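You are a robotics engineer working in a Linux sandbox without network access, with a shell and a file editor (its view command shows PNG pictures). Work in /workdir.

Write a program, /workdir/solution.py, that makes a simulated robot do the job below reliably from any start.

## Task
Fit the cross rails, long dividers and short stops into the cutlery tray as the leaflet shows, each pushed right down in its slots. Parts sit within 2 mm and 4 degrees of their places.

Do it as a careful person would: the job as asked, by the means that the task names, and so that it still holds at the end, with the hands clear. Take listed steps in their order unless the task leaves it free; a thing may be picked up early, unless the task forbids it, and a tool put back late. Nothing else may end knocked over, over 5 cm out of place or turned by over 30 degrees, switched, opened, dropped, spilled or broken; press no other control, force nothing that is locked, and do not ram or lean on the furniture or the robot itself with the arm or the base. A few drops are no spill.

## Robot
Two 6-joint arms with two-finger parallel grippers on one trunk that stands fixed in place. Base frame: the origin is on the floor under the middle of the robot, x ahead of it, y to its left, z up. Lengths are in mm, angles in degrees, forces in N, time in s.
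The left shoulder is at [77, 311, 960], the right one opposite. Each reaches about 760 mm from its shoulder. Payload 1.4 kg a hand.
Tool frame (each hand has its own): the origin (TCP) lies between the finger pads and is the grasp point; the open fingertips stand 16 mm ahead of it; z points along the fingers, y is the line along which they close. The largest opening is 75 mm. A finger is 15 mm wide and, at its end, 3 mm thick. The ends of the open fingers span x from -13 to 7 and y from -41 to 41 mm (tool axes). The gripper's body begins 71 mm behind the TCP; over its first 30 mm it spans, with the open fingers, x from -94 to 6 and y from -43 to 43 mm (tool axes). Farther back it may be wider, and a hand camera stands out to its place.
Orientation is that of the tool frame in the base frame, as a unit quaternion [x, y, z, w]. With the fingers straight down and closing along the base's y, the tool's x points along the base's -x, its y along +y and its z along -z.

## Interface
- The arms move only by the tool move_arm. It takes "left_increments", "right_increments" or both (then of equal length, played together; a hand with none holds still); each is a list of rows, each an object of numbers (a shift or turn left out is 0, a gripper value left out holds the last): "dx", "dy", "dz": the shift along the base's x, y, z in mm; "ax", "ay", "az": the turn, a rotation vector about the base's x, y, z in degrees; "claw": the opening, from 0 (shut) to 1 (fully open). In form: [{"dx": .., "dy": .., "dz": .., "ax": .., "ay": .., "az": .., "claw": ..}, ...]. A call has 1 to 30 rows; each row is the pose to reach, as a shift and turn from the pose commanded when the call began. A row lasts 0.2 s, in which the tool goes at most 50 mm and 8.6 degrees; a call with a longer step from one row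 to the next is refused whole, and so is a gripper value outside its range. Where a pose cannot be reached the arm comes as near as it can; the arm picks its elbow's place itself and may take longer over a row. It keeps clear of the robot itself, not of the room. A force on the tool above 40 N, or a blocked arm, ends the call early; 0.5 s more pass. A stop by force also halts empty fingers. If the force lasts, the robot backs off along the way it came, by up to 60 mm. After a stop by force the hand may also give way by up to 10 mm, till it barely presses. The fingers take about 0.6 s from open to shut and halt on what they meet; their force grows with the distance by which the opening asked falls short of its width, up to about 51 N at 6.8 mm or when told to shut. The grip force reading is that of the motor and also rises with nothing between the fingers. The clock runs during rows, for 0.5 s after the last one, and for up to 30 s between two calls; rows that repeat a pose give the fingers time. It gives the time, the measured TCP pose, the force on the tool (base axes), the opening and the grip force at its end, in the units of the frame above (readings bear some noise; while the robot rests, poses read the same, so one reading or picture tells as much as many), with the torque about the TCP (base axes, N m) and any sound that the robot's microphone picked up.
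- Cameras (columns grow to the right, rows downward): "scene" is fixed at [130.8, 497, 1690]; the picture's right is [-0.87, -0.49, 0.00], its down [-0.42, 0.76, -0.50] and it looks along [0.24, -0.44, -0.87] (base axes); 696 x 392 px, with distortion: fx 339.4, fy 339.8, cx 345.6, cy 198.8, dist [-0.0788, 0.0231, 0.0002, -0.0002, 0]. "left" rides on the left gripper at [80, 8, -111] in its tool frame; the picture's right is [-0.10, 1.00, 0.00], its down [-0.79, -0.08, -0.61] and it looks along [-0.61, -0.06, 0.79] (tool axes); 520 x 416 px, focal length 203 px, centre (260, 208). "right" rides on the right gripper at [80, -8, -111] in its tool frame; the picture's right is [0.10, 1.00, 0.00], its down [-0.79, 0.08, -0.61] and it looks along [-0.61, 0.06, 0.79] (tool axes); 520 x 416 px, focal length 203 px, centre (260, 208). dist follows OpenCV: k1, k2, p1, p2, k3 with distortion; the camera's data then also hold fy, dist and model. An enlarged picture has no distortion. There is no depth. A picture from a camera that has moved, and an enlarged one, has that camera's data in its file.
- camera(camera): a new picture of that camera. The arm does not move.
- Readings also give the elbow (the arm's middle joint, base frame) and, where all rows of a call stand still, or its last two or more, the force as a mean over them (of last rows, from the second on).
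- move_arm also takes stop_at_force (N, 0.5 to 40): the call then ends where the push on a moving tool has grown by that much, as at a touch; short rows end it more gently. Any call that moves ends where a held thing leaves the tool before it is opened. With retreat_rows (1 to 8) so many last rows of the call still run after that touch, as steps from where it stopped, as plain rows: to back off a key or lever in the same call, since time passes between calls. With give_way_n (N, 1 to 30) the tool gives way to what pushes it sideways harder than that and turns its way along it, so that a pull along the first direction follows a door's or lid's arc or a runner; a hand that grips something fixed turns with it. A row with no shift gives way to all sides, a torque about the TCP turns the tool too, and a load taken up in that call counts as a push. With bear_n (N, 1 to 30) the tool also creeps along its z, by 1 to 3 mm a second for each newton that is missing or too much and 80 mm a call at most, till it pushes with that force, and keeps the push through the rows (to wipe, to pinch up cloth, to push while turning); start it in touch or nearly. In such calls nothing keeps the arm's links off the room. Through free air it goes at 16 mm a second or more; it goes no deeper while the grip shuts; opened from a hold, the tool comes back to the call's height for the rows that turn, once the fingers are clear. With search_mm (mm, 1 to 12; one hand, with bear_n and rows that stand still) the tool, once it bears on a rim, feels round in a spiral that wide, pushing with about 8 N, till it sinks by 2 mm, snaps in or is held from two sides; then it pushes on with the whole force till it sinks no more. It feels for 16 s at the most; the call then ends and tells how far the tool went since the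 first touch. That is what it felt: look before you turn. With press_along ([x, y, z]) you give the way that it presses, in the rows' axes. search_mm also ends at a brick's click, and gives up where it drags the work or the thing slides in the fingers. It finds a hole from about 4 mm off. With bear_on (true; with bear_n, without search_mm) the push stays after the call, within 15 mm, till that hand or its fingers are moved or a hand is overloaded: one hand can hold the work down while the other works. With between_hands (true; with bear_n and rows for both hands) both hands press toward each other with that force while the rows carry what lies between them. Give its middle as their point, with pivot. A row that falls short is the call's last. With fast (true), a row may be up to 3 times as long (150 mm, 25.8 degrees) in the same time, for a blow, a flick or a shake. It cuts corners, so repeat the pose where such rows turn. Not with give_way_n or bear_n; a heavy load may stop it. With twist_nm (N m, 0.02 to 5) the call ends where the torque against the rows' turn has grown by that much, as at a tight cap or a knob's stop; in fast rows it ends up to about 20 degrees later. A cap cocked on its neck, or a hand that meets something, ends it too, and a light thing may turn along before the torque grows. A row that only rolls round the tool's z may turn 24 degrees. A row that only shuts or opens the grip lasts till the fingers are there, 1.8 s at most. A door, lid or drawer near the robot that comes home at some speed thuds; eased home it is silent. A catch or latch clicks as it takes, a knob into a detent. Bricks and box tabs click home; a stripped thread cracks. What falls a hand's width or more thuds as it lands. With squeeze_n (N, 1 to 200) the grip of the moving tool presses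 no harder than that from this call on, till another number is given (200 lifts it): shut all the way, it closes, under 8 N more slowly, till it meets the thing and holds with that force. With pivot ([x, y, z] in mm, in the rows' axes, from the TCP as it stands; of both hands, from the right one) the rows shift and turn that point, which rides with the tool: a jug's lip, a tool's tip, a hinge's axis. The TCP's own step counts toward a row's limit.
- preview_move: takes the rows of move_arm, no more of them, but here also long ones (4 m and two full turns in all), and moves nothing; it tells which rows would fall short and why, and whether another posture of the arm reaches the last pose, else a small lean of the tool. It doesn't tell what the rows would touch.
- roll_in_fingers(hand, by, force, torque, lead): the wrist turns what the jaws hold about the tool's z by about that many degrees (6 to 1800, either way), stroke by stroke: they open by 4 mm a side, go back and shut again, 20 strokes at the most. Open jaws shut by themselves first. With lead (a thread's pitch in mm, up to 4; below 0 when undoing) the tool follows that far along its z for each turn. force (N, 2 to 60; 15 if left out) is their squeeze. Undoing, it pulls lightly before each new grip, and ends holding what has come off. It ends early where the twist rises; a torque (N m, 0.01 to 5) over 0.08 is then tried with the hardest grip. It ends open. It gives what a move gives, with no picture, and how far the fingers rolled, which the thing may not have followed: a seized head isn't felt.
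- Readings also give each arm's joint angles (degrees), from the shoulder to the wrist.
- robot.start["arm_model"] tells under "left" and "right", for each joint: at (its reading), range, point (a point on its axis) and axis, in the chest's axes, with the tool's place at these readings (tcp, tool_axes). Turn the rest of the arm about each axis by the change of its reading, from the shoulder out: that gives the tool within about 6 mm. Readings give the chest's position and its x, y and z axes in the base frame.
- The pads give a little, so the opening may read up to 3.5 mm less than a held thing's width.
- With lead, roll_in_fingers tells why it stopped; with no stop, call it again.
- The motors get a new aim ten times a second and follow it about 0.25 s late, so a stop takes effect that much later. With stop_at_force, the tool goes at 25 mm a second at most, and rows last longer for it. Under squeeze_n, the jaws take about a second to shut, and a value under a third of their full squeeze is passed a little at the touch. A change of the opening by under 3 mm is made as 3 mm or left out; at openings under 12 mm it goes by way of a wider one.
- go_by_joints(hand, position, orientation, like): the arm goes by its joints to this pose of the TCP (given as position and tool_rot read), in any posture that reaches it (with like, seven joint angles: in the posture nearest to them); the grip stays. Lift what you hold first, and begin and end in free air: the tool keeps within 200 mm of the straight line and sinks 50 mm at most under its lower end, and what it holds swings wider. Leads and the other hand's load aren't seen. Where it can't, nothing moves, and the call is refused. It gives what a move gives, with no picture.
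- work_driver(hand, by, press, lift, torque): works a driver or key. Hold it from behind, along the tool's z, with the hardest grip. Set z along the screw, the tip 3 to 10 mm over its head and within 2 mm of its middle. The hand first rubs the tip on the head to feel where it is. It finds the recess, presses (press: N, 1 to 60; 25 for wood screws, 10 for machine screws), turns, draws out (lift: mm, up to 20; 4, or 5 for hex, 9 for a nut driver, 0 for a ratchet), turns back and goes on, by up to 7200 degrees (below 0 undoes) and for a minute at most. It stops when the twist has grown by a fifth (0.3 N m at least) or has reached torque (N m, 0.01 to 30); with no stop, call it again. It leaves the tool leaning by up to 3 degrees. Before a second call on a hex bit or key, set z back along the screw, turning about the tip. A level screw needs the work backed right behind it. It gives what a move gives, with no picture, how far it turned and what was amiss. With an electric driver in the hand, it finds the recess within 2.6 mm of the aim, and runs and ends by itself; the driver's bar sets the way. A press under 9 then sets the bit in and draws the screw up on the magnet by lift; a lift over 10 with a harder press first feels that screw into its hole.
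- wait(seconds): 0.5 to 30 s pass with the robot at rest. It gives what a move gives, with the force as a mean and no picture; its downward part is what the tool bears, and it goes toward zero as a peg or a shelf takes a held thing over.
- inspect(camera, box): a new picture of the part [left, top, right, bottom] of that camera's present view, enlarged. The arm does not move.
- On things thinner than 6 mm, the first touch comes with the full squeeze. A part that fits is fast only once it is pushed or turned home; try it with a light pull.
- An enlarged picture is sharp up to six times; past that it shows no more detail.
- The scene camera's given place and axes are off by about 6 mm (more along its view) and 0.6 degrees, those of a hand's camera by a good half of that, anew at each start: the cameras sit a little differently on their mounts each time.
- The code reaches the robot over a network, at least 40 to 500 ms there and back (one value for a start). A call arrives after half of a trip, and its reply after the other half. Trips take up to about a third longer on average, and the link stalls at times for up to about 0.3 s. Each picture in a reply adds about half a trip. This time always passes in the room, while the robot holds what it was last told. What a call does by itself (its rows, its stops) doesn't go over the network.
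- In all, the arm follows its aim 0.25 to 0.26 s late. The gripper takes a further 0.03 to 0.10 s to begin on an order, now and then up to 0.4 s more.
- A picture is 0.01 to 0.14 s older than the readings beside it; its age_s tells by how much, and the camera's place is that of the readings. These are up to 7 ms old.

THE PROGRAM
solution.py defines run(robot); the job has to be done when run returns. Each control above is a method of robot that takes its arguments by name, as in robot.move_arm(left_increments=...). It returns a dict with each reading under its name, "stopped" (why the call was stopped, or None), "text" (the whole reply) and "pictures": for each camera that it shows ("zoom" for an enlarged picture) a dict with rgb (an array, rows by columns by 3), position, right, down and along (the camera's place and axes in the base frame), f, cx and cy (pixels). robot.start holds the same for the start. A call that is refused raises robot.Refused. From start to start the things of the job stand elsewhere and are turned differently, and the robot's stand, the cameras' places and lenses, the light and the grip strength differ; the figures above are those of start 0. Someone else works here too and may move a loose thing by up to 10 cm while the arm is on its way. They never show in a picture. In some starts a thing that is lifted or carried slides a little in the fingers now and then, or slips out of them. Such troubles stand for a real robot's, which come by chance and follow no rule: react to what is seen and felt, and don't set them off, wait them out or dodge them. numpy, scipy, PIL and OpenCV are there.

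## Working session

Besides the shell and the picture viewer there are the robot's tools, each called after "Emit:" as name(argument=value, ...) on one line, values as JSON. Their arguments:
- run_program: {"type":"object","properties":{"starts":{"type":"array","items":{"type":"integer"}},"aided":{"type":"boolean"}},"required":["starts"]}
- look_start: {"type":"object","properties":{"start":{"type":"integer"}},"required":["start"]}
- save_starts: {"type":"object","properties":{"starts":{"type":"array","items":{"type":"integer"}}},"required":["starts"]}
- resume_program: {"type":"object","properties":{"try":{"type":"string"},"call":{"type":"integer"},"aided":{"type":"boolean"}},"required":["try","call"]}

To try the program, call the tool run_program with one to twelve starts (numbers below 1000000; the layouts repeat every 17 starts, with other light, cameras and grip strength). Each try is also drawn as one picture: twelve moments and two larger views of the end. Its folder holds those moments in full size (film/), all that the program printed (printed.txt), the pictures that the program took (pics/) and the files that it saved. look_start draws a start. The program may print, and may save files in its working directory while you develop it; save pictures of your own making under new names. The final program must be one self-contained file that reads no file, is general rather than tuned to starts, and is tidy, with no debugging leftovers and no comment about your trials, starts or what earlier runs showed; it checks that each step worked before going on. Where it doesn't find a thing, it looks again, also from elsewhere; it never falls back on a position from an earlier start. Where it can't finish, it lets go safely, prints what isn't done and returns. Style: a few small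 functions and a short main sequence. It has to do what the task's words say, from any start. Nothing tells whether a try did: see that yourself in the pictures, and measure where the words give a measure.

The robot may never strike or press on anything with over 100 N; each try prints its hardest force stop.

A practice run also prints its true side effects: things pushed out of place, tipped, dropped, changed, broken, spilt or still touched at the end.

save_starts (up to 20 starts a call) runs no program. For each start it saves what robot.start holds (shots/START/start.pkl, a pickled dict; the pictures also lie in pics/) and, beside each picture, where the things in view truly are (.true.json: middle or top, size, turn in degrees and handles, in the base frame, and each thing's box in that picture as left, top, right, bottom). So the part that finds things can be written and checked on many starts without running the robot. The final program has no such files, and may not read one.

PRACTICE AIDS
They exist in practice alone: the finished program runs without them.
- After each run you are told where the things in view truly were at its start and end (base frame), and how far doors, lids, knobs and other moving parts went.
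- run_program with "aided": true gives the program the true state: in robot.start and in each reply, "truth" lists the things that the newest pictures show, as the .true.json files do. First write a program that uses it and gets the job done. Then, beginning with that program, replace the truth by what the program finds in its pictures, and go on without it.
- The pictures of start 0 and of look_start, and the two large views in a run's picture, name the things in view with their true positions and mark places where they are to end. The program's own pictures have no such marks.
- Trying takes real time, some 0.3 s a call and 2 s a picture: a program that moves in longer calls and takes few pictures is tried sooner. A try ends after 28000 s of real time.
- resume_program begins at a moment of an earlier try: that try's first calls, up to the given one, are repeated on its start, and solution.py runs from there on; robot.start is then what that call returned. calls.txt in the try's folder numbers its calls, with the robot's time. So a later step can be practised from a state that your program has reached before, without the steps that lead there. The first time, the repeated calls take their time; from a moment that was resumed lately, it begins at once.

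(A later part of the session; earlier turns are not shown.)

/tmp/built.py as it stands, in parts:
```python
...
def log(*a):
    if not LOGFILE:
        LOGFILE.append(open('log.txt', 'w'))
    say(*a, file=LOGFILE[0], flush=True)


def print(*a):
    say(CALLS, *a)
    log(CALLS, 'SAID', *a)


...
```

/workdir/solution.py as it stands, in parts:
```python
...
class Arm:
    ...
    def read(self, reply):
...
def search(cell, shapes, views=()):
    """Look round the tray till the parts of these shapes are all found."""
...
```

Emit:
run_program(starts=[284,285,286,287,288,5003,31337,77777,654321,424242])

```text
start 284: the program ran to its end; ended at 809 s after 473 calls; force stops 0; side effects: none; picture: runs/044_start284/film.png
truly, at the start (base frame, mm): cutlery tray middle [345.0, -165.0, 768.0], turned -90.0 degrees; cross rail middle [345.0, -320.0, 756.0], turned 0.0 degrees; cross rail middle [345.0, -360.0, 756.0], turned 0.0 degrees; long divider middle [345.0, -400.0, 770.0], turned -90.0 degrees; long divider middle [345.0, -440.0, 770.0], turned -90.0 degrees; long divider middle [384.0, -501.0, 765.0], turned -86.0 degrees; short stop middle [263.0, 7.0, 770.0], turned -90.0 degrees; short stop middle [318.0, 7.0, 770.0], turned -90.0 degrees; short stop middle [373.0, 7.0, 770.0], turned -90.0 degrees; short stop middle [428.0, 7.0, 770.0], turned -90.0 degrees; brown mailer right inner wall middle [295.0, 134.0, 741.0], turned to 0.0 degrees (shut 90.0, open 0.0); brown mailer right wall top middle [295.0, 167.0, 741.0], turned to 0.0 degrees (shut 90.0, open 0.0); brown mailer right outer wall middle [295.0, 201.0, 741.0], turned to -0.0 degrees (shut 90.0, open 0.0); brown mailer right front ear middle [209.0, 210.0,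 741.0], turned to -0.0 degrees (shut 90.0, open 0.0); brown mailer right back ear middle [381.0, 210.0, 741.0], turned to 0.0 degrees (shut 90.0, open 0.0); brown mailer right lid wing middle [468.0, 221.0, 741.0], turned to 0.0 degrees (shut 90.0, open 0.0)
truly, at the end (base frame, mm): cutlery tray middle [345.0, -165.0, 768.0], turned -90.0 degrees; cross rail middle [335.0, -165.0, 757.0], turned 90.0 degrees; cross rail middle [255.0, -165.0, 757.0], turned 90.0 degrees; long divider middle [344.0, -113.0, 771.0], turned -90.0 degrees; long divider middle [344.0, -165.0, 771.0], turned -90.0 degrees; long divider middle [345.0, -216.0, 771.0], turned -90.0 degrees; short stop middle [395.0, -241.0, 772.0], turned -90.0 degrees; short stop middle [394.0, -139.0, 771.0], turned -90.0 degrees; short stop middle [440.0, -190.0, 771.0], turned -90.0 degrees; short stop middle [440.0, -88.0, 771.0], turned -90.0 degrees; brown mailer left outer wall middle [295.0, 439.0, 741.0], turned to -0.0 degrees (shut 90.0, open 0.0); brown mailer left wall top middle [295.0, 473.0, 741.0], turned to 0.0 degrees (shut 90.0, open 0.0); brown mailer middle [295.0, 320.0, 741.0], turned -90.0 degrees; brown mailer left inner wall middle [295.0, 506.0, 741.0], turned to 0.0 degrees (shut 90.0, open 0.0); brown mailer left back ear middle [381.0, 430.0, 741.0], turned to 0.0 degrees (shut 90.0, open 0.0); brown mailer back wall middle [382.0, 320.0, 741.0], turned to -0.0 degrees (shut 90.0, open 0.0)
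truly, parts that move: brown mailer right inner wall turns from 90 (shut) to 0 (open) degrees: 0 at the start, 0 to 0 on the way, 0 at the end; brown mailer right wall top turns from 90 (shut) to 0 (open) degrees: 0 at the start, 0 to 0 on the way, 0 at the end; brown mailer right outer wall turns from 90 (shut) to 0 (open) degrees: -0 at the start, -0 to -0 on the way, -0 at the end; brown mailer right front ear turns from 90 (shut) to 0 (open) degrees: -0 at the start, -0 to -0 on the way, -0 at the end; brown mailer right back ear turns from 90 (shut) to 0 (open) degrees: 0 at the start, 0 to 0 on the way, 0 at the end; brown mailer right lid wing turns from 90 (shut) to 0 (open) degrees: 0 at the start, 0 to 0 on the way, 0 at the end; brown mailer back wall turns from 90 (shut) to 0 (open) degrees: -0 at the start, -0 to -0 on the way, -0 at the end; brown mailer left outer wall turns from 90 (shut) to 0 (open) degrees: -0 at the start, -0 to -0 on the way, -0 at the end
All nine parts are seated.

start 285: the program ran to its end; ended at 634 s after 461 calls; force stops 0; side effects: none; picture: runs/044_start285/film.png
truly, at the start (base frame, mm): cutlery tray middle [396.0, 163.0, 768.0], turned -45.0 degrees; cross rail middle [506.0, 53.0, 756.0], turned 45.0 degrees; cross rail middle [534.0, 25.0, 756.0], turned 45.0 degrees; long divider middle [562.0, -4.0, 770.0], turned -45.0 degrees; long divider middle [590.0, -32.0, 770.0], turned -45.0 degrees; long divider middle [619.0, -60.0, 770.0], turned -45.0 degrees; short stop middle [216.0, 226.0, 770.0], turned -45.0 degrees; short stop middle [255.0, 265.0, 770.0], turned -45.0 degrees; short stop middle [294.0, 304.0, 770.0], turned -45.0 degrees; short stop middle [333.0, 343.0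, 770.0], turned -45.0 degrees; brown mailer right inner wall middle [149.0, 339.0, 741.0], turned to 0.0 degrees (shut 90.0, open 0.0); brown mailer right outer wall middle [102.0, 386.0, 741.0], turned to -0.0 degrees (shut 90.0, open 0.0); brown mailer right back ear middle [156.0, 453.0, 741.0], turned to 0.0 degrees (shut 90.0, open 0.0); brown mailer right lid wing middle [210.0, 522.0, 741.0], turned to 0.0 degrees (shut 90.0, open 0.0); cutlery tray leaflet middle [620.0, 380.0, 873.0], turned -30.0 degrees; brown mailer back wall middle [79.0, 532.0, 741.0], turned to -0.0 degrees (shut 90.0, open 0.0)
truly, at the end (base frame, mm): cutlery tray middle [396.0, 163.0, 768.0], turned -45.0 degrees; cross rail middle [389.0, 156.0, 757.0], turned -45.0 degrees; cross rail middle [332.0, 99.0, 757.0], turned 135.0 degrees; long divider middle [396.0, 163.0, 771.0], turned -45.0 degrees; long divider middle [432.0, 127.0, 771.0], turned -45.0 degrees; long divider middle [360.0, 200.0, 771.0], turned -45.0 degrees; short stop middle [412.0, 217.0, 772.0], turned -45.0 degrees; short stop middle [481.0, 212.0, 771.0], turned -45.0 degrees; short stop middle [485.0, 144.0, 772.0], turned -45.0 degrees; short stop middle [408.0, 285.0, 772.0], turned -45.0 degrees; brown mailer right lid wing middle [210.0, 522.0, 741.0], turned to 0.0 degrees (shut 90.0, open 0.0); brown mailer right back ear middle [156.0, 453.0, 741.0], turned to 0.0 degrees (shut 90.0, open 0.0); brown mailer right inner wall middle [149.0, 339.0, 741.0], turned to 0.0 degrees (shut 90.0, open 0.0); brown mailer right outer wall middle [102.0, 386.0, 741.0], turned to -0.0 degrees (shut 90.0, open 0.0); brown mailer lid middle [140.0, 592.0, 741.0], turned to -0.0 degrees (shut 90.0, open 0.0);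 brown mailer back wall middle [79.0, 532.0, 741.0], turned to -0.0 degrees (shut 90.0, open 0.0)
truly, parts that move: brown mailer right inner wall turns from 90 (shut) to 0 (open) degrees: 0 at the start, 0 to 0 on the way, 0 at the end; brown mailer right outer wall turns from 90 (shut) to 0 (open) degrees: -0 at the start, -0 to -0 on the way, -0 at the end; brown mailer right back ear turns from 90 (shut) to 0 (open) degrees: 0 at the start, 0 to 0 on the way, 0 at the end; brown mailer right lid wing turns from 90 (shut) to 0 (open) degrees: 0 at the start, 0 to 0 on the way, 0 at the end; brown mailer back wall turns from 90 (shut) to 0 (open) degrees: -0 at the start, -0 to -0 on the way, -0 at the end; brown mailer right wall top turns from 90 (shut) to 0 (open) degrees: 0 at the start, 0 to 0 on the way, 0 at the end; brown mailer lid turns from 90 (shut) to 0 (open) degrees: -0 at the start, -0 to -0 on the way, -0 at the end; brown mailer right front ear turns from 90 (shut) to 0 (open) degrees: -0 at the start, -0 to -0 on the way, -0 at the end
All nine parts are seated.

start 286: the program ran to its end; ended at 907 s after 542 calls; force stops 0; side effects: none; picture: runs/044_start286/film.png
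truly, at the start (base frame, mm): cutlery tray middle [545.0, 35.0, 768.0], turned -90.0 degrees; cross rail middle [545.0, -120.0, 756.0], turned 0.0 degrees; cross rail middle [545.0, -160.0, 756.0], turned 0.0 degrees; long divider middle [545.0, -200.0, 770.0], turned -90.0 degrees; long divider middle [545.0, -240.0, 770.0], turned -90.0 degrees; long divider middle [547.0, -304.0, 765.0], turned -90.0 degrees; short stop middle [463.0, 207.0, 770.0], turned -90.0 degrees; short stop middle [518.0, 207.0, 770.0], turned -90.0 degrees; short stop middle [573.0, 207.0, 770.0], turned -90.0 degrees; short stop middle [628.0, 207.0, 770.0], turned -90.0 degrees; brown mailer front wall middle [408.0, 520.0, 741.0], turned to 0.0 degrees (shut 90.0, open 0.0); brown mailer right front ear middle [409.0, 410.0, 741.0], turned to -0.0 degrees (shut 90.0, open 0.0); brown mailer left front ear middle [409.0, 630.0, 741.0], turned to -0.0 degrees (shut 90.0, open 0.0); brown mailer middle [495.0, 520.0, 741.0], turned -90.0 degrees; brown mailer right outer wall middle [495.0, 401.0, 741.0], turned to -0.0 degrees (shut 90.0, open 0.0); brown mailer right wall top middle [495.0, 367.0, 741.0], turned to 0.0 degrees (shut 90.0, open 0.0)
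truly, at the end (base frame, mm): cutlery tray middle [538.0, 36.0, 768.0], turned -90.0 degrees; cross rail middle [528.0, 36.0, 757.0], turned 90.0 degrees; cross rail middle [448.0, 36.0, 757.0], turned 90.0 degrees; long divider middle [538.0, 88.0, 771.0], turned -90.0 degrees; long divider middle [537.0, 36.0, 771.0], turned -90.0 degrees; long divider middle [538.0, -15.0, 771.0], turned -90.0 degrees; short stop middle [588.0, 63.0, 771.0], turned -90.0 degrees; short stop middle [632.0, 11.0, 771.0], turned -89.0 degrees; short stop middle [590.0, -41.0, 772.0], turned -90.0 degrees; short stop middle [633.0, 113.0, 771.0], turned -90.0 degrees; brown mailer right front ear middle [409.0, 410.0, 741.0], turned to -0.0 degrees (shut 90.0, open 0.0); brown mailer front wall middle [408.0, 520.0, 741.0], turned to 0.0 degrees (shut 90.0, open 0.0); brown mailer right outer wall middle [495.0, 401.0, 741.0], turned to -0.0 degrees (shut 90.0, open 0.0); brown mailer right wall top middle [495.0, 367.0, 741.0], turned to 0.0 degrees (shut 90.0, open 0.0); brown mailer right inner wall middle [495.0, 334.0, 741.0], turned to 0.0 degrees (shut 90.0, open 0.0); brown mailer middle [495.0, 520.0, 741.0], turned -90.0 degrees
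truly, parts that move: brown mailer front wall turns from 90 (shut) to 0 (open) degrees: 0 at the start, 0 to 0 on the way, 0 at the end; brown mailer right front ear turns from 90 (shut) to 0 (open) degrees: -0 at the start, -0 to -0 on the way, -0 at the end; brown mailer left front ear turns from 90 (shut) to 0 (open) degrees: -0 at the start, -0 to -0 on the way, -0 at the end; brown mailer right outer wall turns from 90 (shut) to 0 (open) degrees: -0 at the start, -0 to -0 on the way, -0 at the end; brown mailer right wall top turns from 90 (shut) to 0 (open) degrees: 0 at the start, 0 to 0 on the way, 0 at the end; brown mailer right inner wall turns from 90 (shut) to 0 (open) degrees: 0 at the start, 0 to 0 on the way, 0 at the end; brown mailer right back ear turns from 90 (shut) to 0 (open) degrees: 0 at the start, 0 to 0 on the way, 0 at the end; brown mailer right lid wing turns from 90 (shut) to 0 (open) degrees: 0 at the start, 0 to 0 on the way, 0 at the end
All nine parts are seated.

start 287: the program ran to its end; ended at 732 s after 438 calls; force stops 0; side effects: none; picture: runs/044_start287/film.png
truly, at the start (base frame, mm): cutlery tray middle [445.0, 35.0, 768.0], turned -90.0 degrees; cross rail middle [445.0, -120.0, 756.0], turned 0.0 degrees; cross rail middle [445.0, -160.0, 756.0], turned 0.0 degrees; long divider middle [445.0, -200.0, 770.0], turned -90.0 degrees; long divider middle [445.0, -240.0, 770.0], turned -90.0 degrees; long divider middle [554.0, -301.0, 765.0], turned -88.0 degrees; short stop middle [363.0, 207.0, 770.0], turned -90.0 degrees; short stop middle [418.0, 207.0, 770.0], turned -90.0 degrees; short stop middle [473.0, 207.0, 770.0], turned -90.0 degrees; short stop middle [528.0, 207.0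, 770.0], turned -90.0 degrees; brown mailer right inner wall middle [395.0, 334.0, 741.0], turned to 0.0 degrees (shut 90.0, open 0.0); brown mailer right wall top middle [395.0, 367.0, 741.0], turned to 0.0 degrees (shut 90.0, open 0.0); brown mailer right outer wall middle [395.0, 401.0, 741.0], turned to -0.0 degrees (shut 90.0, open 0.0); brown mailer right front ear middle [309.0, 410.0, 741.0], turned to -0.0 degrees (shut 90.0, open 0.0); brown mailer right back ear middle [481.0, 410.0, 741.0], turned to 0.0 degrees (shut 90.0, open 0.0); brown mailer right lid wing middle [568.0, 420.0, 741.0], turned to 0.0 degrees (shut 90.0, open 0.0)
truly, at the end (base frame, mm): cutlery tray middle [445.0, 35.0, 768.0], turned -90.0 degrees; cross rail middle [435.0, 35.0, 757.0], turned 90.0 degrees; cross rail middle [355.0, 35.0, 757.0], turned 90.0 degrees; long divider middle [444.0, 87.0, 771.0], turned -90.0 degrees; long divider middle [445.0, -16.0, 771.0], turned -90.0 degrees; long divider middle [444.0, 35.0, 771.0], turned -90.0 degrees; short stop middle [495.0, -42.0, 771.0], turned -90.0 degrees; short stop middle [494.0, 61.0, 771.0], turned -90.0 degrees; short stop middle [539.0, 10.0, 772.0], turned -90.0 degrees; short stop middle [540.0, 112.0, 771.0], turned -90.0 degrees; brown mailer right outer wall middle [395.0, 401.0, 741.0], turned to -0.0 degrees (shut 90.0, open 0.0); brown mailer right wall top middle [395.0, 367.0, 741.0], turned to 0.0 degrees (shut 90.0, open 0.0); brown mailer right inner wall middle [395.0, 334.0, 741.0], turned to 0.0 degrees (shut 90.0, open 0.0); brown mailer right back ear middle [481.0, 410.0, 741.0], turned to 0.0 degrees (shut 90.0, open 0.0); brown mailer right lid wing middle [568.0, 420.0, 741.0], turned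 to 0.0 degrees (shut 90.0, open 0.0); brown mailer lid middle [568.0, 520.0, 741.0], turned to -0.0 degrees (shut 90.0, open 0.0)
truly, parts that move: brown mailer right inner wall turns from 90 (shut) to 0 (open) degrees: 0 at the start, 0 to 0 on the way, 0 at the end; brown mailer right wall top turns from 90 (shut) to 0 (open) degrees: 0 at the start, 0 to 0 on the way, 0 at the end; brown mailer right outer wall turns from 90 (shut) to 0 (open) degrees: -0 at the start, -0 to -0 on the way, -0 at the end; brown mailer right front ear turns from 90 (shut) to 0 (open) degrees: -0 at the start, -0 to -0 on the way, -0 at the end; brown mailer right back ear turns from 90 (shut) to 0 (open) degrees: 0 at the start, 0 to 0 on the way, 0 at the end; brown mailer right lid wing turns from 90 (shut) to 0 (open) degrees: 0 at the start, 0 to 0 on the way, 0 at the end; brown mailer front wall turns from 90 (shut) to 0 (open) degrees: 0 at the start, 0 to 0 on the way, 0 at the end; brown mailer lid turns from 90 (shut) to 0 (open) degrees: -0 at the start, -0 to -0 on the way, -0 at the end
All nine parts are seated.

start 288: the program ran to its end; ended at 588 s after 428 calls; force stops 0; side effects: none; picture: runs/044_start288/film.png
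truly, at the start (base frame, mm): cutlery tray middle [445.0, 35.0, 768.0], turned -90.0 degrees; cross rail middle [496.0, -96.0, 751.0], turned -1.0 degrees; cross rail middle [445.0, -160.0, 756.0], turned 0.0 degrees; long divider middle [445.0, -200.0, 770.0], turned -90.0 degrees; long divider middle [445.0, -240.0, 770.0], turned -90.0 degrees; long divider middle [445.0, -280.0, 770.0], turned -90.0 degrees; short stop middle [363.0, 207.0, 770.0], turned -90.0 degrees; short stop middle [418.0, 207.0, 770.0], turned -90.0 degrees; short stop middle [473.0, 207.0, 770.0], turned -90.0 degrees; short stop middle [528.0, 207.0, 770.0], turned -90.0 degrees; brown mailer right inner wall middle [395.0, 334.0, 741.0], turned to 0.0 degrees (shut 90.0, open 0.0); brown mailer right wall top middle [395.0, 367.0, 741.0], turned to 0.0 degrees (shut 90.0, open 0.0); brown mailer right front ear middle [309.0, 410.0, 741.0], turned to -0.0 degrees (shut 90.0, open 0.0); brown mailer right outer wall middle [395.0, 401.0, 741.0], turned to -0.0 degrees (shut 90.0, open 0.0); brown mailer right back ear middle [481.0, 410.0, 741.0], turned to 0.0 degrees (shut 90.0, open 0.0)
truly, at the end (base frame, mm): cutlery tray middle [445.0, 35.0, 768.0], turned -90.0 degrees; cross rail middle [355.0, 35.0, 757.0], turned 90.0 degrees; cross rail middle [435.0, 35.0, 757.0], turned 90.0 degrees; long divider middle [444.0, 87.0, 771.0], turned -90.0 degrees; long divider middle [444.0, 35.0, 771.0], turned -90.0 degrees; long divider middle [445.0, -17.0, 771.0], turned -90.0 degrees; short stop middle [495.0, -43.0, 771.0], turned -90.0 degrees; short stop middle [494.0, 61.0, 771.0], turned -90.0 degrees; short stop middle [539.0, 10.0, 772.0], turned -89.0 degrees; short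 stop middle [540.0, 112.0, 771.0], turned -90.0 degrees; brown mailer right front ear middle [309.0, 410.0, 741.0], turned to -0.0 degrees (shut 90.0, open 0.0); brown mailer front wall middle [308.0, 520.0, 741.0], turned to 0.0 degrees (shut 90.0, open 0.0); brown mailer right outer wall middle [395.0, 401.0, 741.0], turned to -0.0 degrees (shut 90.0, open 0.0); brown mailer right wall top middle [395.0, 367.0, 741.0], turned to 0.0 degrees (shut 90.0, open 0.0); brown mailer right inner wall middle [395.0, 334.0, 741.0], turned to 0.0 degrees (shut 90.0, open 0.0); brown mailer middle [395.0, 520.0, 741.0], turned -90.0 degrees
truly, parts that move: brown mailer right inner wall turns from 90 (shut) to 0 (open) degrees: 0 at the start, 0 to 0 on the way, 0 at the end; brown mailer right wall top turns from 90 (shut) to 0 (open) degrees: 0 at the start, 0 to 0 on the way, 0 at the end; brown mailer right front ear turns from 90 (shut) to 0 (open) degrees: -0 at the start, -0 to -0 on the way, -0 at the end; brown mailer right outer wall turns from 90 (shut) to 0 (open) degrees: -0 at the start, -0 to -0 on the way, -0 at the end; brown mailer right back ear turns from 90 (shut) to 0 (open) degrees: 0 at the start, 0 to 0 on the way, 0 at the end; brown mailer front wall turns from 90 (shut) to 0 (open) degrees: 0 at the start, 0 to 0 on the way, 0 at the end; brown mailer right lid wing turns from 90 (shut) to 0 (open) degrees: 0 at the start, 0 to 0 on the way, 0 at the end
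All nine parts are seated.

start 5003: the program ran to its end; ended at 665 s after 454 calls; force stops 0; side effects: none; picture: runs/044_start5003/film.png
truly, at the start (base frame, mm): cutlery tray middle [445.0, 35.0, 768.0], turned -90.0 degrees; cross rail middle [445.0, -120.0, 756.0], turned 0.0 degrees; cross rail middle [445.0, -160.0, 756.0], turned 0.0 degrees; long divider middle [445.0, -200.0, 770.0], turned -90.0 degrees; long divider middle [445.0, -240.0, 770.0], turned -90.0 degrees; long divider middle [434.0, -307.0, 765.0], turned -87.0 degrees; short stop middle [363.0, 207.0, 770.0], turned -90.0 degrees; short stop middle [418.0, 207.0, 770.0], turned -90.0 degrees; short stop middle [473.0, 207.0, 770.0], turned -90.0 degrees; short stop middle [528.0, 207.0, 770.0], turned -90.0 degrees; brown mailer front wall middle [308.0, 520.0, 741.0], turned to 0.0 degrees (shut 90.0, open 0.0); brown mailer right front ear middle [309.0, 410.0, 741.0], turned to -0.0 degrees (shut 90.0, open 0.0); brown mailer middle [395.0, 520.0, 741.0], turned -90.0 degrees; brown mailer right outer wall middle [395.0, 401.0, 741.0], turned to -0.0 degrees (shut 90.0, open 0.0); brown mailer left front ear middle [309.0, 630.0, 741.0], turned to -0.0 degrees (shut 90.0, open 0.0); brown mailer right wall top middle [395.0, 367.0, 741.0], turned to 0.0 degrees (shut 90.0, open 0.0)
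truly, at the end (base frame, mm): cutlery tray middle [445.0, 35.0, 768.0], turned -90.0 degrees; cross rail middle [435.0, 35.0, 757.0], turned 90.0 degrees; cross rail middle [355.0, 35.0, 757.0], turned 90.0 degrees; long divider middle [445.0, 87.0, 771.0], turned -90.0 degrees; long divider middle [445.0, 35.0, 771.0], turned -90.0 degrees; long divider middle [445.0, -16.0, 771.0], turned -90.0 degrees; short stop middle [494.0, -43.0, 771.0], turned -90.0 degrees; short stop middle [495.0, 61.0, 772.0], turned -89.0 degrees; short stop middle [540.0, 10.0, 771.0], turned -90.0 degrees; short stop middle [539.0, 112.0, 771.0], turned -90.0 degrees; brown mailer right front ear middle [309.0, 410.0, 741.0], turned to -0.0 degrees (shut 90.0, open 0.0); brown mailer front wall middle [308.0, 520.0, 741.0], turned to 0.0 degrees (shut 90.0, open 0.0); brown mailer right outer wall middle [395.0, 401.0, 741.0], turned to -0.0 degrees (shut 90.0, open 0.0); brown mailer right wall top middle [395.0, 367.0, 741.0], turned to 0.0 degrees (shut 90.0, open 0.0); brown mailer right inner wall middle [395.0, 334.0, 741.0], turned to 0.0 degrees (shut 90.0, open 0.0); brown mailer middle [395.0, 520.0, 741.0], turned -90.0 degrees
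truly, parts that move: brown mailer front wall turns from 90 (shut) to 0 (open) degrees: 0 at the start, 0 to 0 on the way, 0 at the end; brown mailer right front ear turns from 90 (shut) to 0 (open) degrees: -0 at the start, -0 to -0 on the way, -0 at the end; brown mailer right outer wall turns from 90 (shut) to 0 (open) degrees: -0 at the start, -0 to -0 on the way, -0 at the end; brown mailer left front ear turns from 90 (shut) to 0 (open) degrees: -0 at the start, -0 to -0 on the way, -0 at the end; brown mailer right wall top turns from 90 (shut) to 0 (open) degrees: 0 at the start, 0 to 0 on the way, 0 at the end; brown mailer right inner wall turns from 90 (shut) to 0 (open) degrees: 0 at the start, 0 to 0 on the way, 0 at the end; brown mailer right back ear turns from 90 (shut) to 0 (open) degrees: 0 at the start, 0 to 0 on the way, 0 at the end; brown mailer right lid wing turns from 90 (shut) to 0 (open) degrees: 0 at the start, 0 to 0 on the way, 0 at the end
All nine parts are seated.

start 31337: the program ran to its end; ended at 650 s after 458 calls; force stops 0; side effects: none; picture: runs/044_start31337/film.png
truly, at the start (base frame, mm): cutlery tray middle [393.0, -185.0, 768.0], turned -91.0 degrees; cross rail middle [345.0, -320.0, 756.0], turned 0.0 degrees; cross rail middle [345.0, -360.0, 756.0], turned 0.0 degrees; long divider middle [345.0, -400.0, 770.0], turned -90.0 degrees; long divider middle [345.0, -440.0, 770.0], turned -90.0 degrees; long divider middle [353.0, -507.0, 765.0], turned -90.0 degrees; short stop middle [263.0, 7.0, 770.0], turned -90.0 degrees; short stop middle [318.0, 7.0, 770.0], turned -90.0 degrees; short stop middle [373.0, 7.0, 770.0], turned -90.0 degrees; short stop middle [428.0, 7.0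, 770.0], turned -90.0 degrees; brown mailer middle [295.0, 320.0, 741.0], turned -90.0 degrees; brown mailer back wall middle [382.0, 320.0, 741.0], turned to -0.0 degrees (shut 90.0, open 0.0); brown mailer left outer wall middle [295.0, 439.0, 741.0], turned to -0.0 degrees (shut 90.0, open 0.0); brown mailer left back ear middle [381.0, 430.0, 741.0], turned to 0.0 degrees (shut 90.0, open 0.0); brown mailer front wall middle [208.0, 320.0, 741.0], turned to 0.0 degrees (shut 90.0, open 0.0); brown mailer left wall top middle [295.0, 473.0, 741.0], turned to 0.0 degrees (shut 90.0, open 0.0)
truly, at the end (base frame, mm): cutlery tray middle [393.0, -185.0, 768.0], turned -91.0 degrees; cross rail middle [383.0, -185.0, 757.0], turned 89.0 degrees; cross rail middle [303.0, -184.0, 757.0], turned 89.0 degrees; long divider middle [393.0, -133.0, 771.0], turned -91.0 degrees; long divider middle [392.0, -185.0, 771.0], turned -91.0 degrees; long divider middle [392.0, -236.0, 771.0], turned -91.0 degrees; short stop middle [442.0, -262.0, 771.0], turned -91.0 degrees; short stop middle [443.0, -159.0, 771.0], turned -91.0 degrees; short stop middle [487.0, -211.0, 771.0], turned -91.0 degrees; short stop middle [489.0, -109.0, 771.0], turned -91.0 degrees; brown mailer left outer wall middle [295.0, 439.0, 741.0], turned to -0.0 degrees (shut 90.0, open 0.0); brown mailer left wall top middle [295.0, 473.0, 741.0], turned to 0.0 degrees (shut 90.0, open 0.0); brown mailer left inner wall middle [295.0, 506.0, 741.0], turned to 0.0 degrees (shut 90.0, open 0.0); brown mailer left back ear middle [381.0, 430.0, 741.0], turned to 0.0 degrees (shut 90.0, open 0.0); brown mailer middle [295.0, 320.0, 741.0], turned -90.0 degrees; brown mailer front wall middle [208.0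, 320.0, 741.0], turned to 0.0 degrees (shut 90.0, open 0.0)
truly, parts that move: brown mailer back wall turns from 90 (shut) to 0 (open) degrees: -0 at the start, -0 to -0 on the way, -0 at the end; brown mailer left outer wall turns from 90 (shut) to 0 (open) degrees: -0 at the start, -0 to -0 on the way, -0 at the end; brown mailer left back ear turns from 90 (shut) to 0 (open) degrees: 0 at the start, 0 to 0 on the way, 0 at the end; brown mailer front wall turns from 90 (shut) to 0 (open) degrees: 0 at the start, 0 to 0 on the way, 0 at the end; brown mailer left wall top turns from 90 (shut) to 0 (open) degrees: 0 at the start, 0 to 0 on the way, 0 at the end; brown mailer right outer wall turns from 90 (shut) to 0 (open) degrees: -0 at the start, -0 to -0 on the way, -0 at the end; brown mailer right wall top turns from 90 (shut) to 0 (open) degrees: 0 at the start, 0 to 0 on the way, 0 at the end; brown mailer right back ear turns from 90 (shut) to 0 (open) degrees: 0 at the start, 0 to 0 on the way, 0 at the end
All nine parts are seated.

start 77777: the program ran to its end; ended at 689 s after 422 calls; force stops 0; side effects: none; picture: runs/044_start77777/film.png
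truly, at the start (base frame, mm): cutlery tray middle [445.0, 35.0, 768.0], turned -90.0 degrees; cross rail middle [445.0, -120.0, 756.0], turned 0.0 degrees; cross rail middle [445.0, -160.0, 756.0], turned 0.0 degrees; long divider middle [445.0, -200.0, 770.0], turned -90.0 degrees; long divider middle [445.0, -240.0, 770.0], turned -90.0 degrees; long divider middle [450.0, -307.0, 765.0], turned -91.0 degrees; short stop middle [363.0, 207.0, 770.0], turned -90.0 degrees; short stop middle [418.0, 207.0, 770.0], turned -90.0 degrees; short stop middle [473.0, 207.0, 770.0], turned -90.0 degrees; short stop middle [528.0, 207.0, 770.0], turned -90.0 degrees; brown mailer front wall middle [308.0, 520.0, 741.0], turned to 0.0 degrees (shut 90.0, open 0.0); brown mailer right front ear middle [309.0, 410.0, 741.0], turned to -0.0 degrees (shut 90.0, open 0.0); brown mailer middle [395.0, 520.0, 741.0], turned -90.0 degrees; brown mailer right outer wall middle [395.0, 401.0, 741.0], turned to -0.0 degrees (shut 90.0, open 0.0); brown mailer right wall top middle [395.0, 367.0, 741.0], turned to 0.0 degrees (shut 90.0, open 0.0); brown mailer left front ear middle [309.0, 630.0, 741.0], turned to -0.0 degrees (shut 90.0, open 0.0)
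truly, at the end (base frame, mm): cutlery tray middle [445.0, 35.0, 768.0], turned -90.0 degrees; cross rail middle [434.0, 35.0, 757.0], turned 90.0 degrees; cross rail middle [354.0, 35.0, 757.0], turned 90.0 degrees; long divider middle [444.0, 87.0, 771.0], turned -90.0 degrees; long divider middle [444.0, 35.0, 771.0], turned -90.0 degrees; long divider middle [445.0, -16.0, 771.0], turned -90.0 degrees; short stop middle [495.0, -42.0, 772.0], turned -90.0 degrees; short stop middle [494.0, 61.0, 771.0], turned -90.0 degrees; short stop middle [539.0, 10.0, 772.0], turned -89.0 degrees; short stop middle [540.0, 113.0, 771.0], turned -90.0 degrees; brown mailer right front ear middle [309.0, 410.0, 741.0], turned to -0.0 degrees (shut 90.0, open 0.0); brown mailer front wall middle [308.0, 520.0, 741.0], turned to 0.0 degrees (shut 90.0, open 0.0); brown mailer right outer wall middle [395.0, 401.0, 741.0], turned to -0.0 degrees (shut 90.0, open 0.0); brown mailer right wall top middle [395.0, 367.0, 741.0], turned to 0.0 degrees (shut 90.0, open 0.0); brown mailer right inner wall middle [395.0, 334.0, 741.0], turned to 0.0 degrees (shut 90.0, open 0.0); brown mailer middle [395.0, 520.0, 741.0], turned -90.0 degrees
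truly, parts that move: brown mailer front wall turns from 90 (shut) to 0 (open) degrees: 0 at the start, 0 to 0 on the way, 0 at the end; brown mailer right front ear turns from 90 (shut) to 0 (open) degrees: -0 at the start, -0 to -0 on the way, -0 at the end; brown mailer right outer wall turns from 90 (shut) to 0 (open) degrees: -0 at the start, -0 to -0 on the way, -0 at the end; brown mailer right wall top turns from 90 (shut) to 0 (open) degrees: 0 at the start, 0 to 0 on the way, 0 at the end; brown mailer left front ear turns from 90 (shut) to 0 (open) degrees: -0 at the start, -0 to -0 on the way, -0 at the end; brown mailer right inner wall turns from 90 (shut) to 0 (open) degrees: 0 at the start, 0 to 0 on the way, 0 at the end; brown mailer right back ear turns from 90 (shut) to 0 (open) degrees: 0 at the start, 0 to 0 on the way, 0 at the end; brown mailer right lid wing turns from 90 (shut) to 0 (open) degrees: 0 at the start, 0 to 0 on the way, 0 at the end
All nine parts are seated.

start 654321: the program ran to its end; ended at 622 s after 439 calls; force stops 0; side effects: none; picture: runs/044_start654321/film.png
truly, at the start (base frame, mm): cutlery tray middle [445.0, 35.0, 768.0], turned -90.0 degrees; cross rail middle [445.0, -120.0, 756.0], turned 0.0 degrees; cross rail middle [445.0, -160.0, 756.0], turned 0.0 degrees; long divider middle [445.0, -200.0, 770.0], turned -90.0 degrees; long divider middle [445.0, -240.0, 770.0], turned -90.0 degrees; long divider middle [445.0, -280.0, 770.0], turned -90.0 degrees; short stop middle [363.0, 207.0, 770.0], turned -90.0 degrees; short stop middle [418.0, 207.0, 770.0], turned -90.0 degrees; short stop middle [473.0, 207.0, 770.0], turned -90.0 degrees; short stop middle [528.0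, 207.0, 770.0], turned -90.0 degrees; brown mailer right inner wall middle [395.0, 334.0, 741.0], turned to 0.0 degrees (shut 90.0, open 0.0); brown mailer right wall top middle [395.0, 367.0, 741.0], turned to 0.0 degrees (shut 90.0, open 0.0); brown mailer right outer wall middle [395.0, 401.0, 741.0], turned to -0.0 degrees (shut 90.0, open 0.0); brown mailer right front ear middle [309.0, 410.0, 741.0], turned to -0.0 degrees (shut 90.0, open 0.0); brown mailer right back ear middle [481.0, 410.0, 741.0], turned to 0.0 degrees (shut 90.0, open 0.0); brown mailer right lid wing middle [568.0, 420.0, 741.0], turned to 0.0 degrees (shut 90.0, open 0.0)
truly, at the end (base frame, mm): cutlery tray middle [445.0, 35.0, 768.0], turned -90.0 degrees; cross rail middle [435.0, 35.0, 757.0], turned 90.0 degrees; cross rail middle [355.0, 35.0, 757.0], turned 90.0 degrees; long divider middle [445.0, 87.0, 771.0], turned -90.0 degrees; long divider middle [445.0, 35.0, 771.0], turned -90.0 degrees; long divider middle [445.0, -16.0, 771.0], turned -90.0 degrees; short stop middle [495.0, -43.0, 771.0], turned -90.0 degrees; short stop middle [540.0, 9.0, 772.0], turned -90.0 degrees; short stop middle [494.0, 61.0, 772.0], turned -89.0 degrees; short stop middle [540.0, 112.0, 771.0], turned -90.0 degrees; brown mailer right front ear middle [309.0, 410.0, 741.0], turned to -0.0 degrees (shut 90.0, open 0.0); brown mailer right outer wall middle [395.0, 401.0, 741.0], turned to -0.0 degrees (shut 90.0, open 0.0); brown mailer front wall middle [308.0, 520.0, 741.0], turned to 0.0 degrees (shut 90.0, open 0.0); brown mailer right wall top middle [395.0, 367.0, 741.0], turned to 0.0 degrees (shut 90.0, open 0.0); brown mailer right inner wall middle [395.0, 334.0, 741.0], turned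 to 0.0 degrees (shut 90.0, open 0.0); brown mailer middle [395.0, 520.0, 741.0], turned -90.0 degrees
truly, parts that move: brown mailer right inner wall turns from 90 (shut) to 0 (open) degrees: 0 at the start, 0 to 0 on the way, 0 at the end; brown mailer right wall top turns from 90 (shut) to 0 (open) degrees: 0 at the start, 0 to 0 on the way, 0 at the end; brown mailer right outer wall turns from 90 (shut) to 0 (open) degrees: -0 at the start, -0 to -0 on the way, -0 at the end; brown mailer right front ear turns from 90 (shut) to 0 (open) degrees: -0 at the start, -0 to -0 on the way, -0 at the end; brown mailer right back ear turns from 90 (shut) to 0 (open) degrees: 0 at the start, 0 to 0 on the way, 0 at the end; brown mailer right lid wing turns from 90 (shut) to 0 (open) degrees: 0 at the start, 0 to 0 on the way, 0 at the end; brown mailer front wall turns from 90 (shut) to 0 (open) degrees: 0 at the start, 0 to 0 on the way, 0 at the end
All nine parts are seated.

start 424242: the program ran to its end; ended at 813 s after 500 calls; force stops 0; side effects: none; picture: runs/044_start424242/film.png
truly, at the start (base frame, mm): cutlery tray middle [545.0, 35.0, 768.0], turned -90.0 degrees; cross rail middle [545.0, -120.0, 756.0], turned 0.0 degrees; cross rail middle [545.0, -160.0, 756.0], turned 0.0 degrees; long divider middle [545.0, -200.0, 770.0], turned -90.0 degrees; long divider middle [545.0, -240.0, 770.0], turned -90.0 degrees; long divider middle [545.0, -280.0, 770.0], turned -90.0 degrees; short stop middle [463.0, 207.0, 770.0], turned -90.0 degrees; short stop middle [518.0, 207.0, 770.0], turned -90.0 degrees; short stop middle [573.0, 207.0, 770.0], turned -90.0 degrees; short stop middle [628.0, 207.0, 770.0], turned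 -90.0 degrees; brown mailer front wall middle [408.0, 520.0, 741.0], turned to 0.0 degrees (shut 90.0, open 0.0); brown mailer right front ear middle [409.0, 410.0, 741.0], turned to -0.0 degrees (shut 90.0, open 0.0); brown mailer left front ear middle [409.0, 630.0, 741.0], turned to -0.0 degrees (shut 90.0, open 0.0); brown mailer middle [495.0, 520.0, 741.0], turned -90.0 degrees; brown mailer right outer wall middle [495.0, 401.0, 741.0], turned to -0.0 degrees (shut 90.0, open 0.0); brown mailer right wall top middle [495.0, 367.0, 741.0], turned to 0.0 degrees (shut 90.0, open 0.0)
truly, at the end (base frame, mm): cutlery tray middle [539.0, 39.0, 768.0], turned -89.0 degrees; cross rail middle [529.0, 39.0, 757.0], turned 91.0 degrees; cross rail middle [449.0, 37.0, 757.0], turned 91.0 degrees; long divider middle [538.0, 91.0, 771.0], turned -89.0 degrees; long divider middle [539.0, 39.0, 771.0], turned -89.0 degrees; long divider middle [540.0, -12.0, 771.0], turned -89.0 degrees; short stop middle [635.0, 15.0, 772.0], turned -90.0 degrees; short stop middle [633.0, 118.0, 771.0], turned -89.0 degrees; short stop middle [592.0, -37.0, 772.0], turned -88.0 degrees; short stop middle [589.0, 66.0, 771.0], turned -89.0 degrees; brown mailer right front ear middle [409.0, 410.0, 741.0], turned to -0.0 degrees (shut 90.0, open 0.0); brown mailer front wall middle [408.0, 520.0, 741.0], turned to 0.0 degrees (shut 90.0, open 0.0); brown mailer right outer wall middle [495.0, 401.0, 741.0], turned to -0.0 degrees (shut 90.0, open 0.0); brown mailer right wall top middle [495.0, 367.0, 741.0], turned to 0.0 degrees (shut 90.0, open 0.0); brown mailer middle [495.0, 520.0, 741.0], turned -90.0 degrees; brown mailer left front ear middle [409.0, 630.0, 741.0], turned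 to -0.0 degrees (shut 90.0, open 0.0)
truly, parts that move: brown mailer front wall turns from 90 (shut) to 0 (open) degrees: 0 at the start, 0 to 0 on the way, 0 at the end; brown mailer right front ear turns from 90 (shut) to 0 (open) degrees: -0 at the start, -0 to -0 on the way, -0 at the end; brown mailer left front ear turns from 90 (shut) to 0 (open) degrees: -0 at the start, -0 to -0 on the way, -0 at the end; brown mailer right outer wall turns from 90 (shut) to 0 (open) degrees: -0 at the start, -0 to -0 on the way, -0 at the end; brown mailer right wall top turns from 90 (shut) to 0 (open) degrees: 0 at the start, 0 to 0 on the way, 0 at the end; brown mailer right inner wall turns from 90 (shut) to 0 (open) degrees: 0 at the start, 0 to 0 on the way, 0 at the end; brown mailer right back ear turns from 90 (shut) to 0 (open) degrees: 0 at the start, 0 to 0 on the way, 0 at the end; brown mailer right lid wing turns from 90 (shut) to 0 (open) degrees: 0 at the start, 0 to 0 on the way, 0 at the end
All nine parts are seated.
```

```bash
cd /workdir; cmp solution.py dev/final_v4.txt && cmp solution.py runs/044_start424242/solution.py && cmp solution.py runs/043_start272/solution.py && echo "same file as tested"; grep -nE "debug|truth|open\(|pickle|imwrite|aided" solution.py; grep -nE "^(import|from) |print\(|#" solution.py; cat runs/04[34]_*/printed.txt | sort | uniq -c
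python3 - <<'E'
import glob,re,numpy as np
tilts={}
for f in glob.glob('/workdir/runs/042*/log.txt'):
    for block in open(f).read().split('=====')[1:]:
        last=[l for l in block.split('\n') if 'home=' in l and 'err=[' in l]
        if last: tilts.setdefault(re.search(r'name=(\w+ \w+)',block)[1],[]).append(float(re.search(r'err=\[(.*?)\]',last[-1])[1].split()[-1]))
for k,v in tilts.items(): print(k,len(v),'true tilt when seated, max',max(v),'sorted',sorted(v)[-6:])
E
```

```text
same file as tested
2:from collections import namedtuple
3:from contextlib import suppress
4:from copy import copy
5:from itertools import product
6:from operator import attrgetter
8:import cv2
9:import numpy as np
10:from scipy.ndimage import maximum_filter
11:from scipy.optimize import least_squares, linear_sum_assignment
12:from scipy.spatial import cKDTree
13:from scipy.spatial.transform import Rotation
192:# Shadows change the brightness but not the hue, so a step in hue counts three times.
724:# From where a hand seeks the tray (x, y toward its own side, z, heading, lean), and spots round the tray to look down on.
1077:# In the part's frame, pose is the tool's and away takes it clear; short is how far above its seat it has to let the part go.
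1592:            print(f'Trying again: {trouble}.')
1625:        print(f'Stopped: {trouble}.')
1629:    print('Not fitted: ' + ', '.join(left) if left else 'All nine parts are seated.')
     22 All nine parts are seated.
cross rail 12 true tilt when seated, max 0.0 sorted [0.0, 0.0, 0.0, 0.0, 0.0, 0.0]
long divider 18 true tilt when seated, max 0.0 sorted [0.0, 0.0, 0.0, 0.0, 0.0, 0.0]
short stop 24 true tilt when seated, max 2.0 sorted [0.0, 0.0, 0.0, 1.0, 1.0, 2.0]
```

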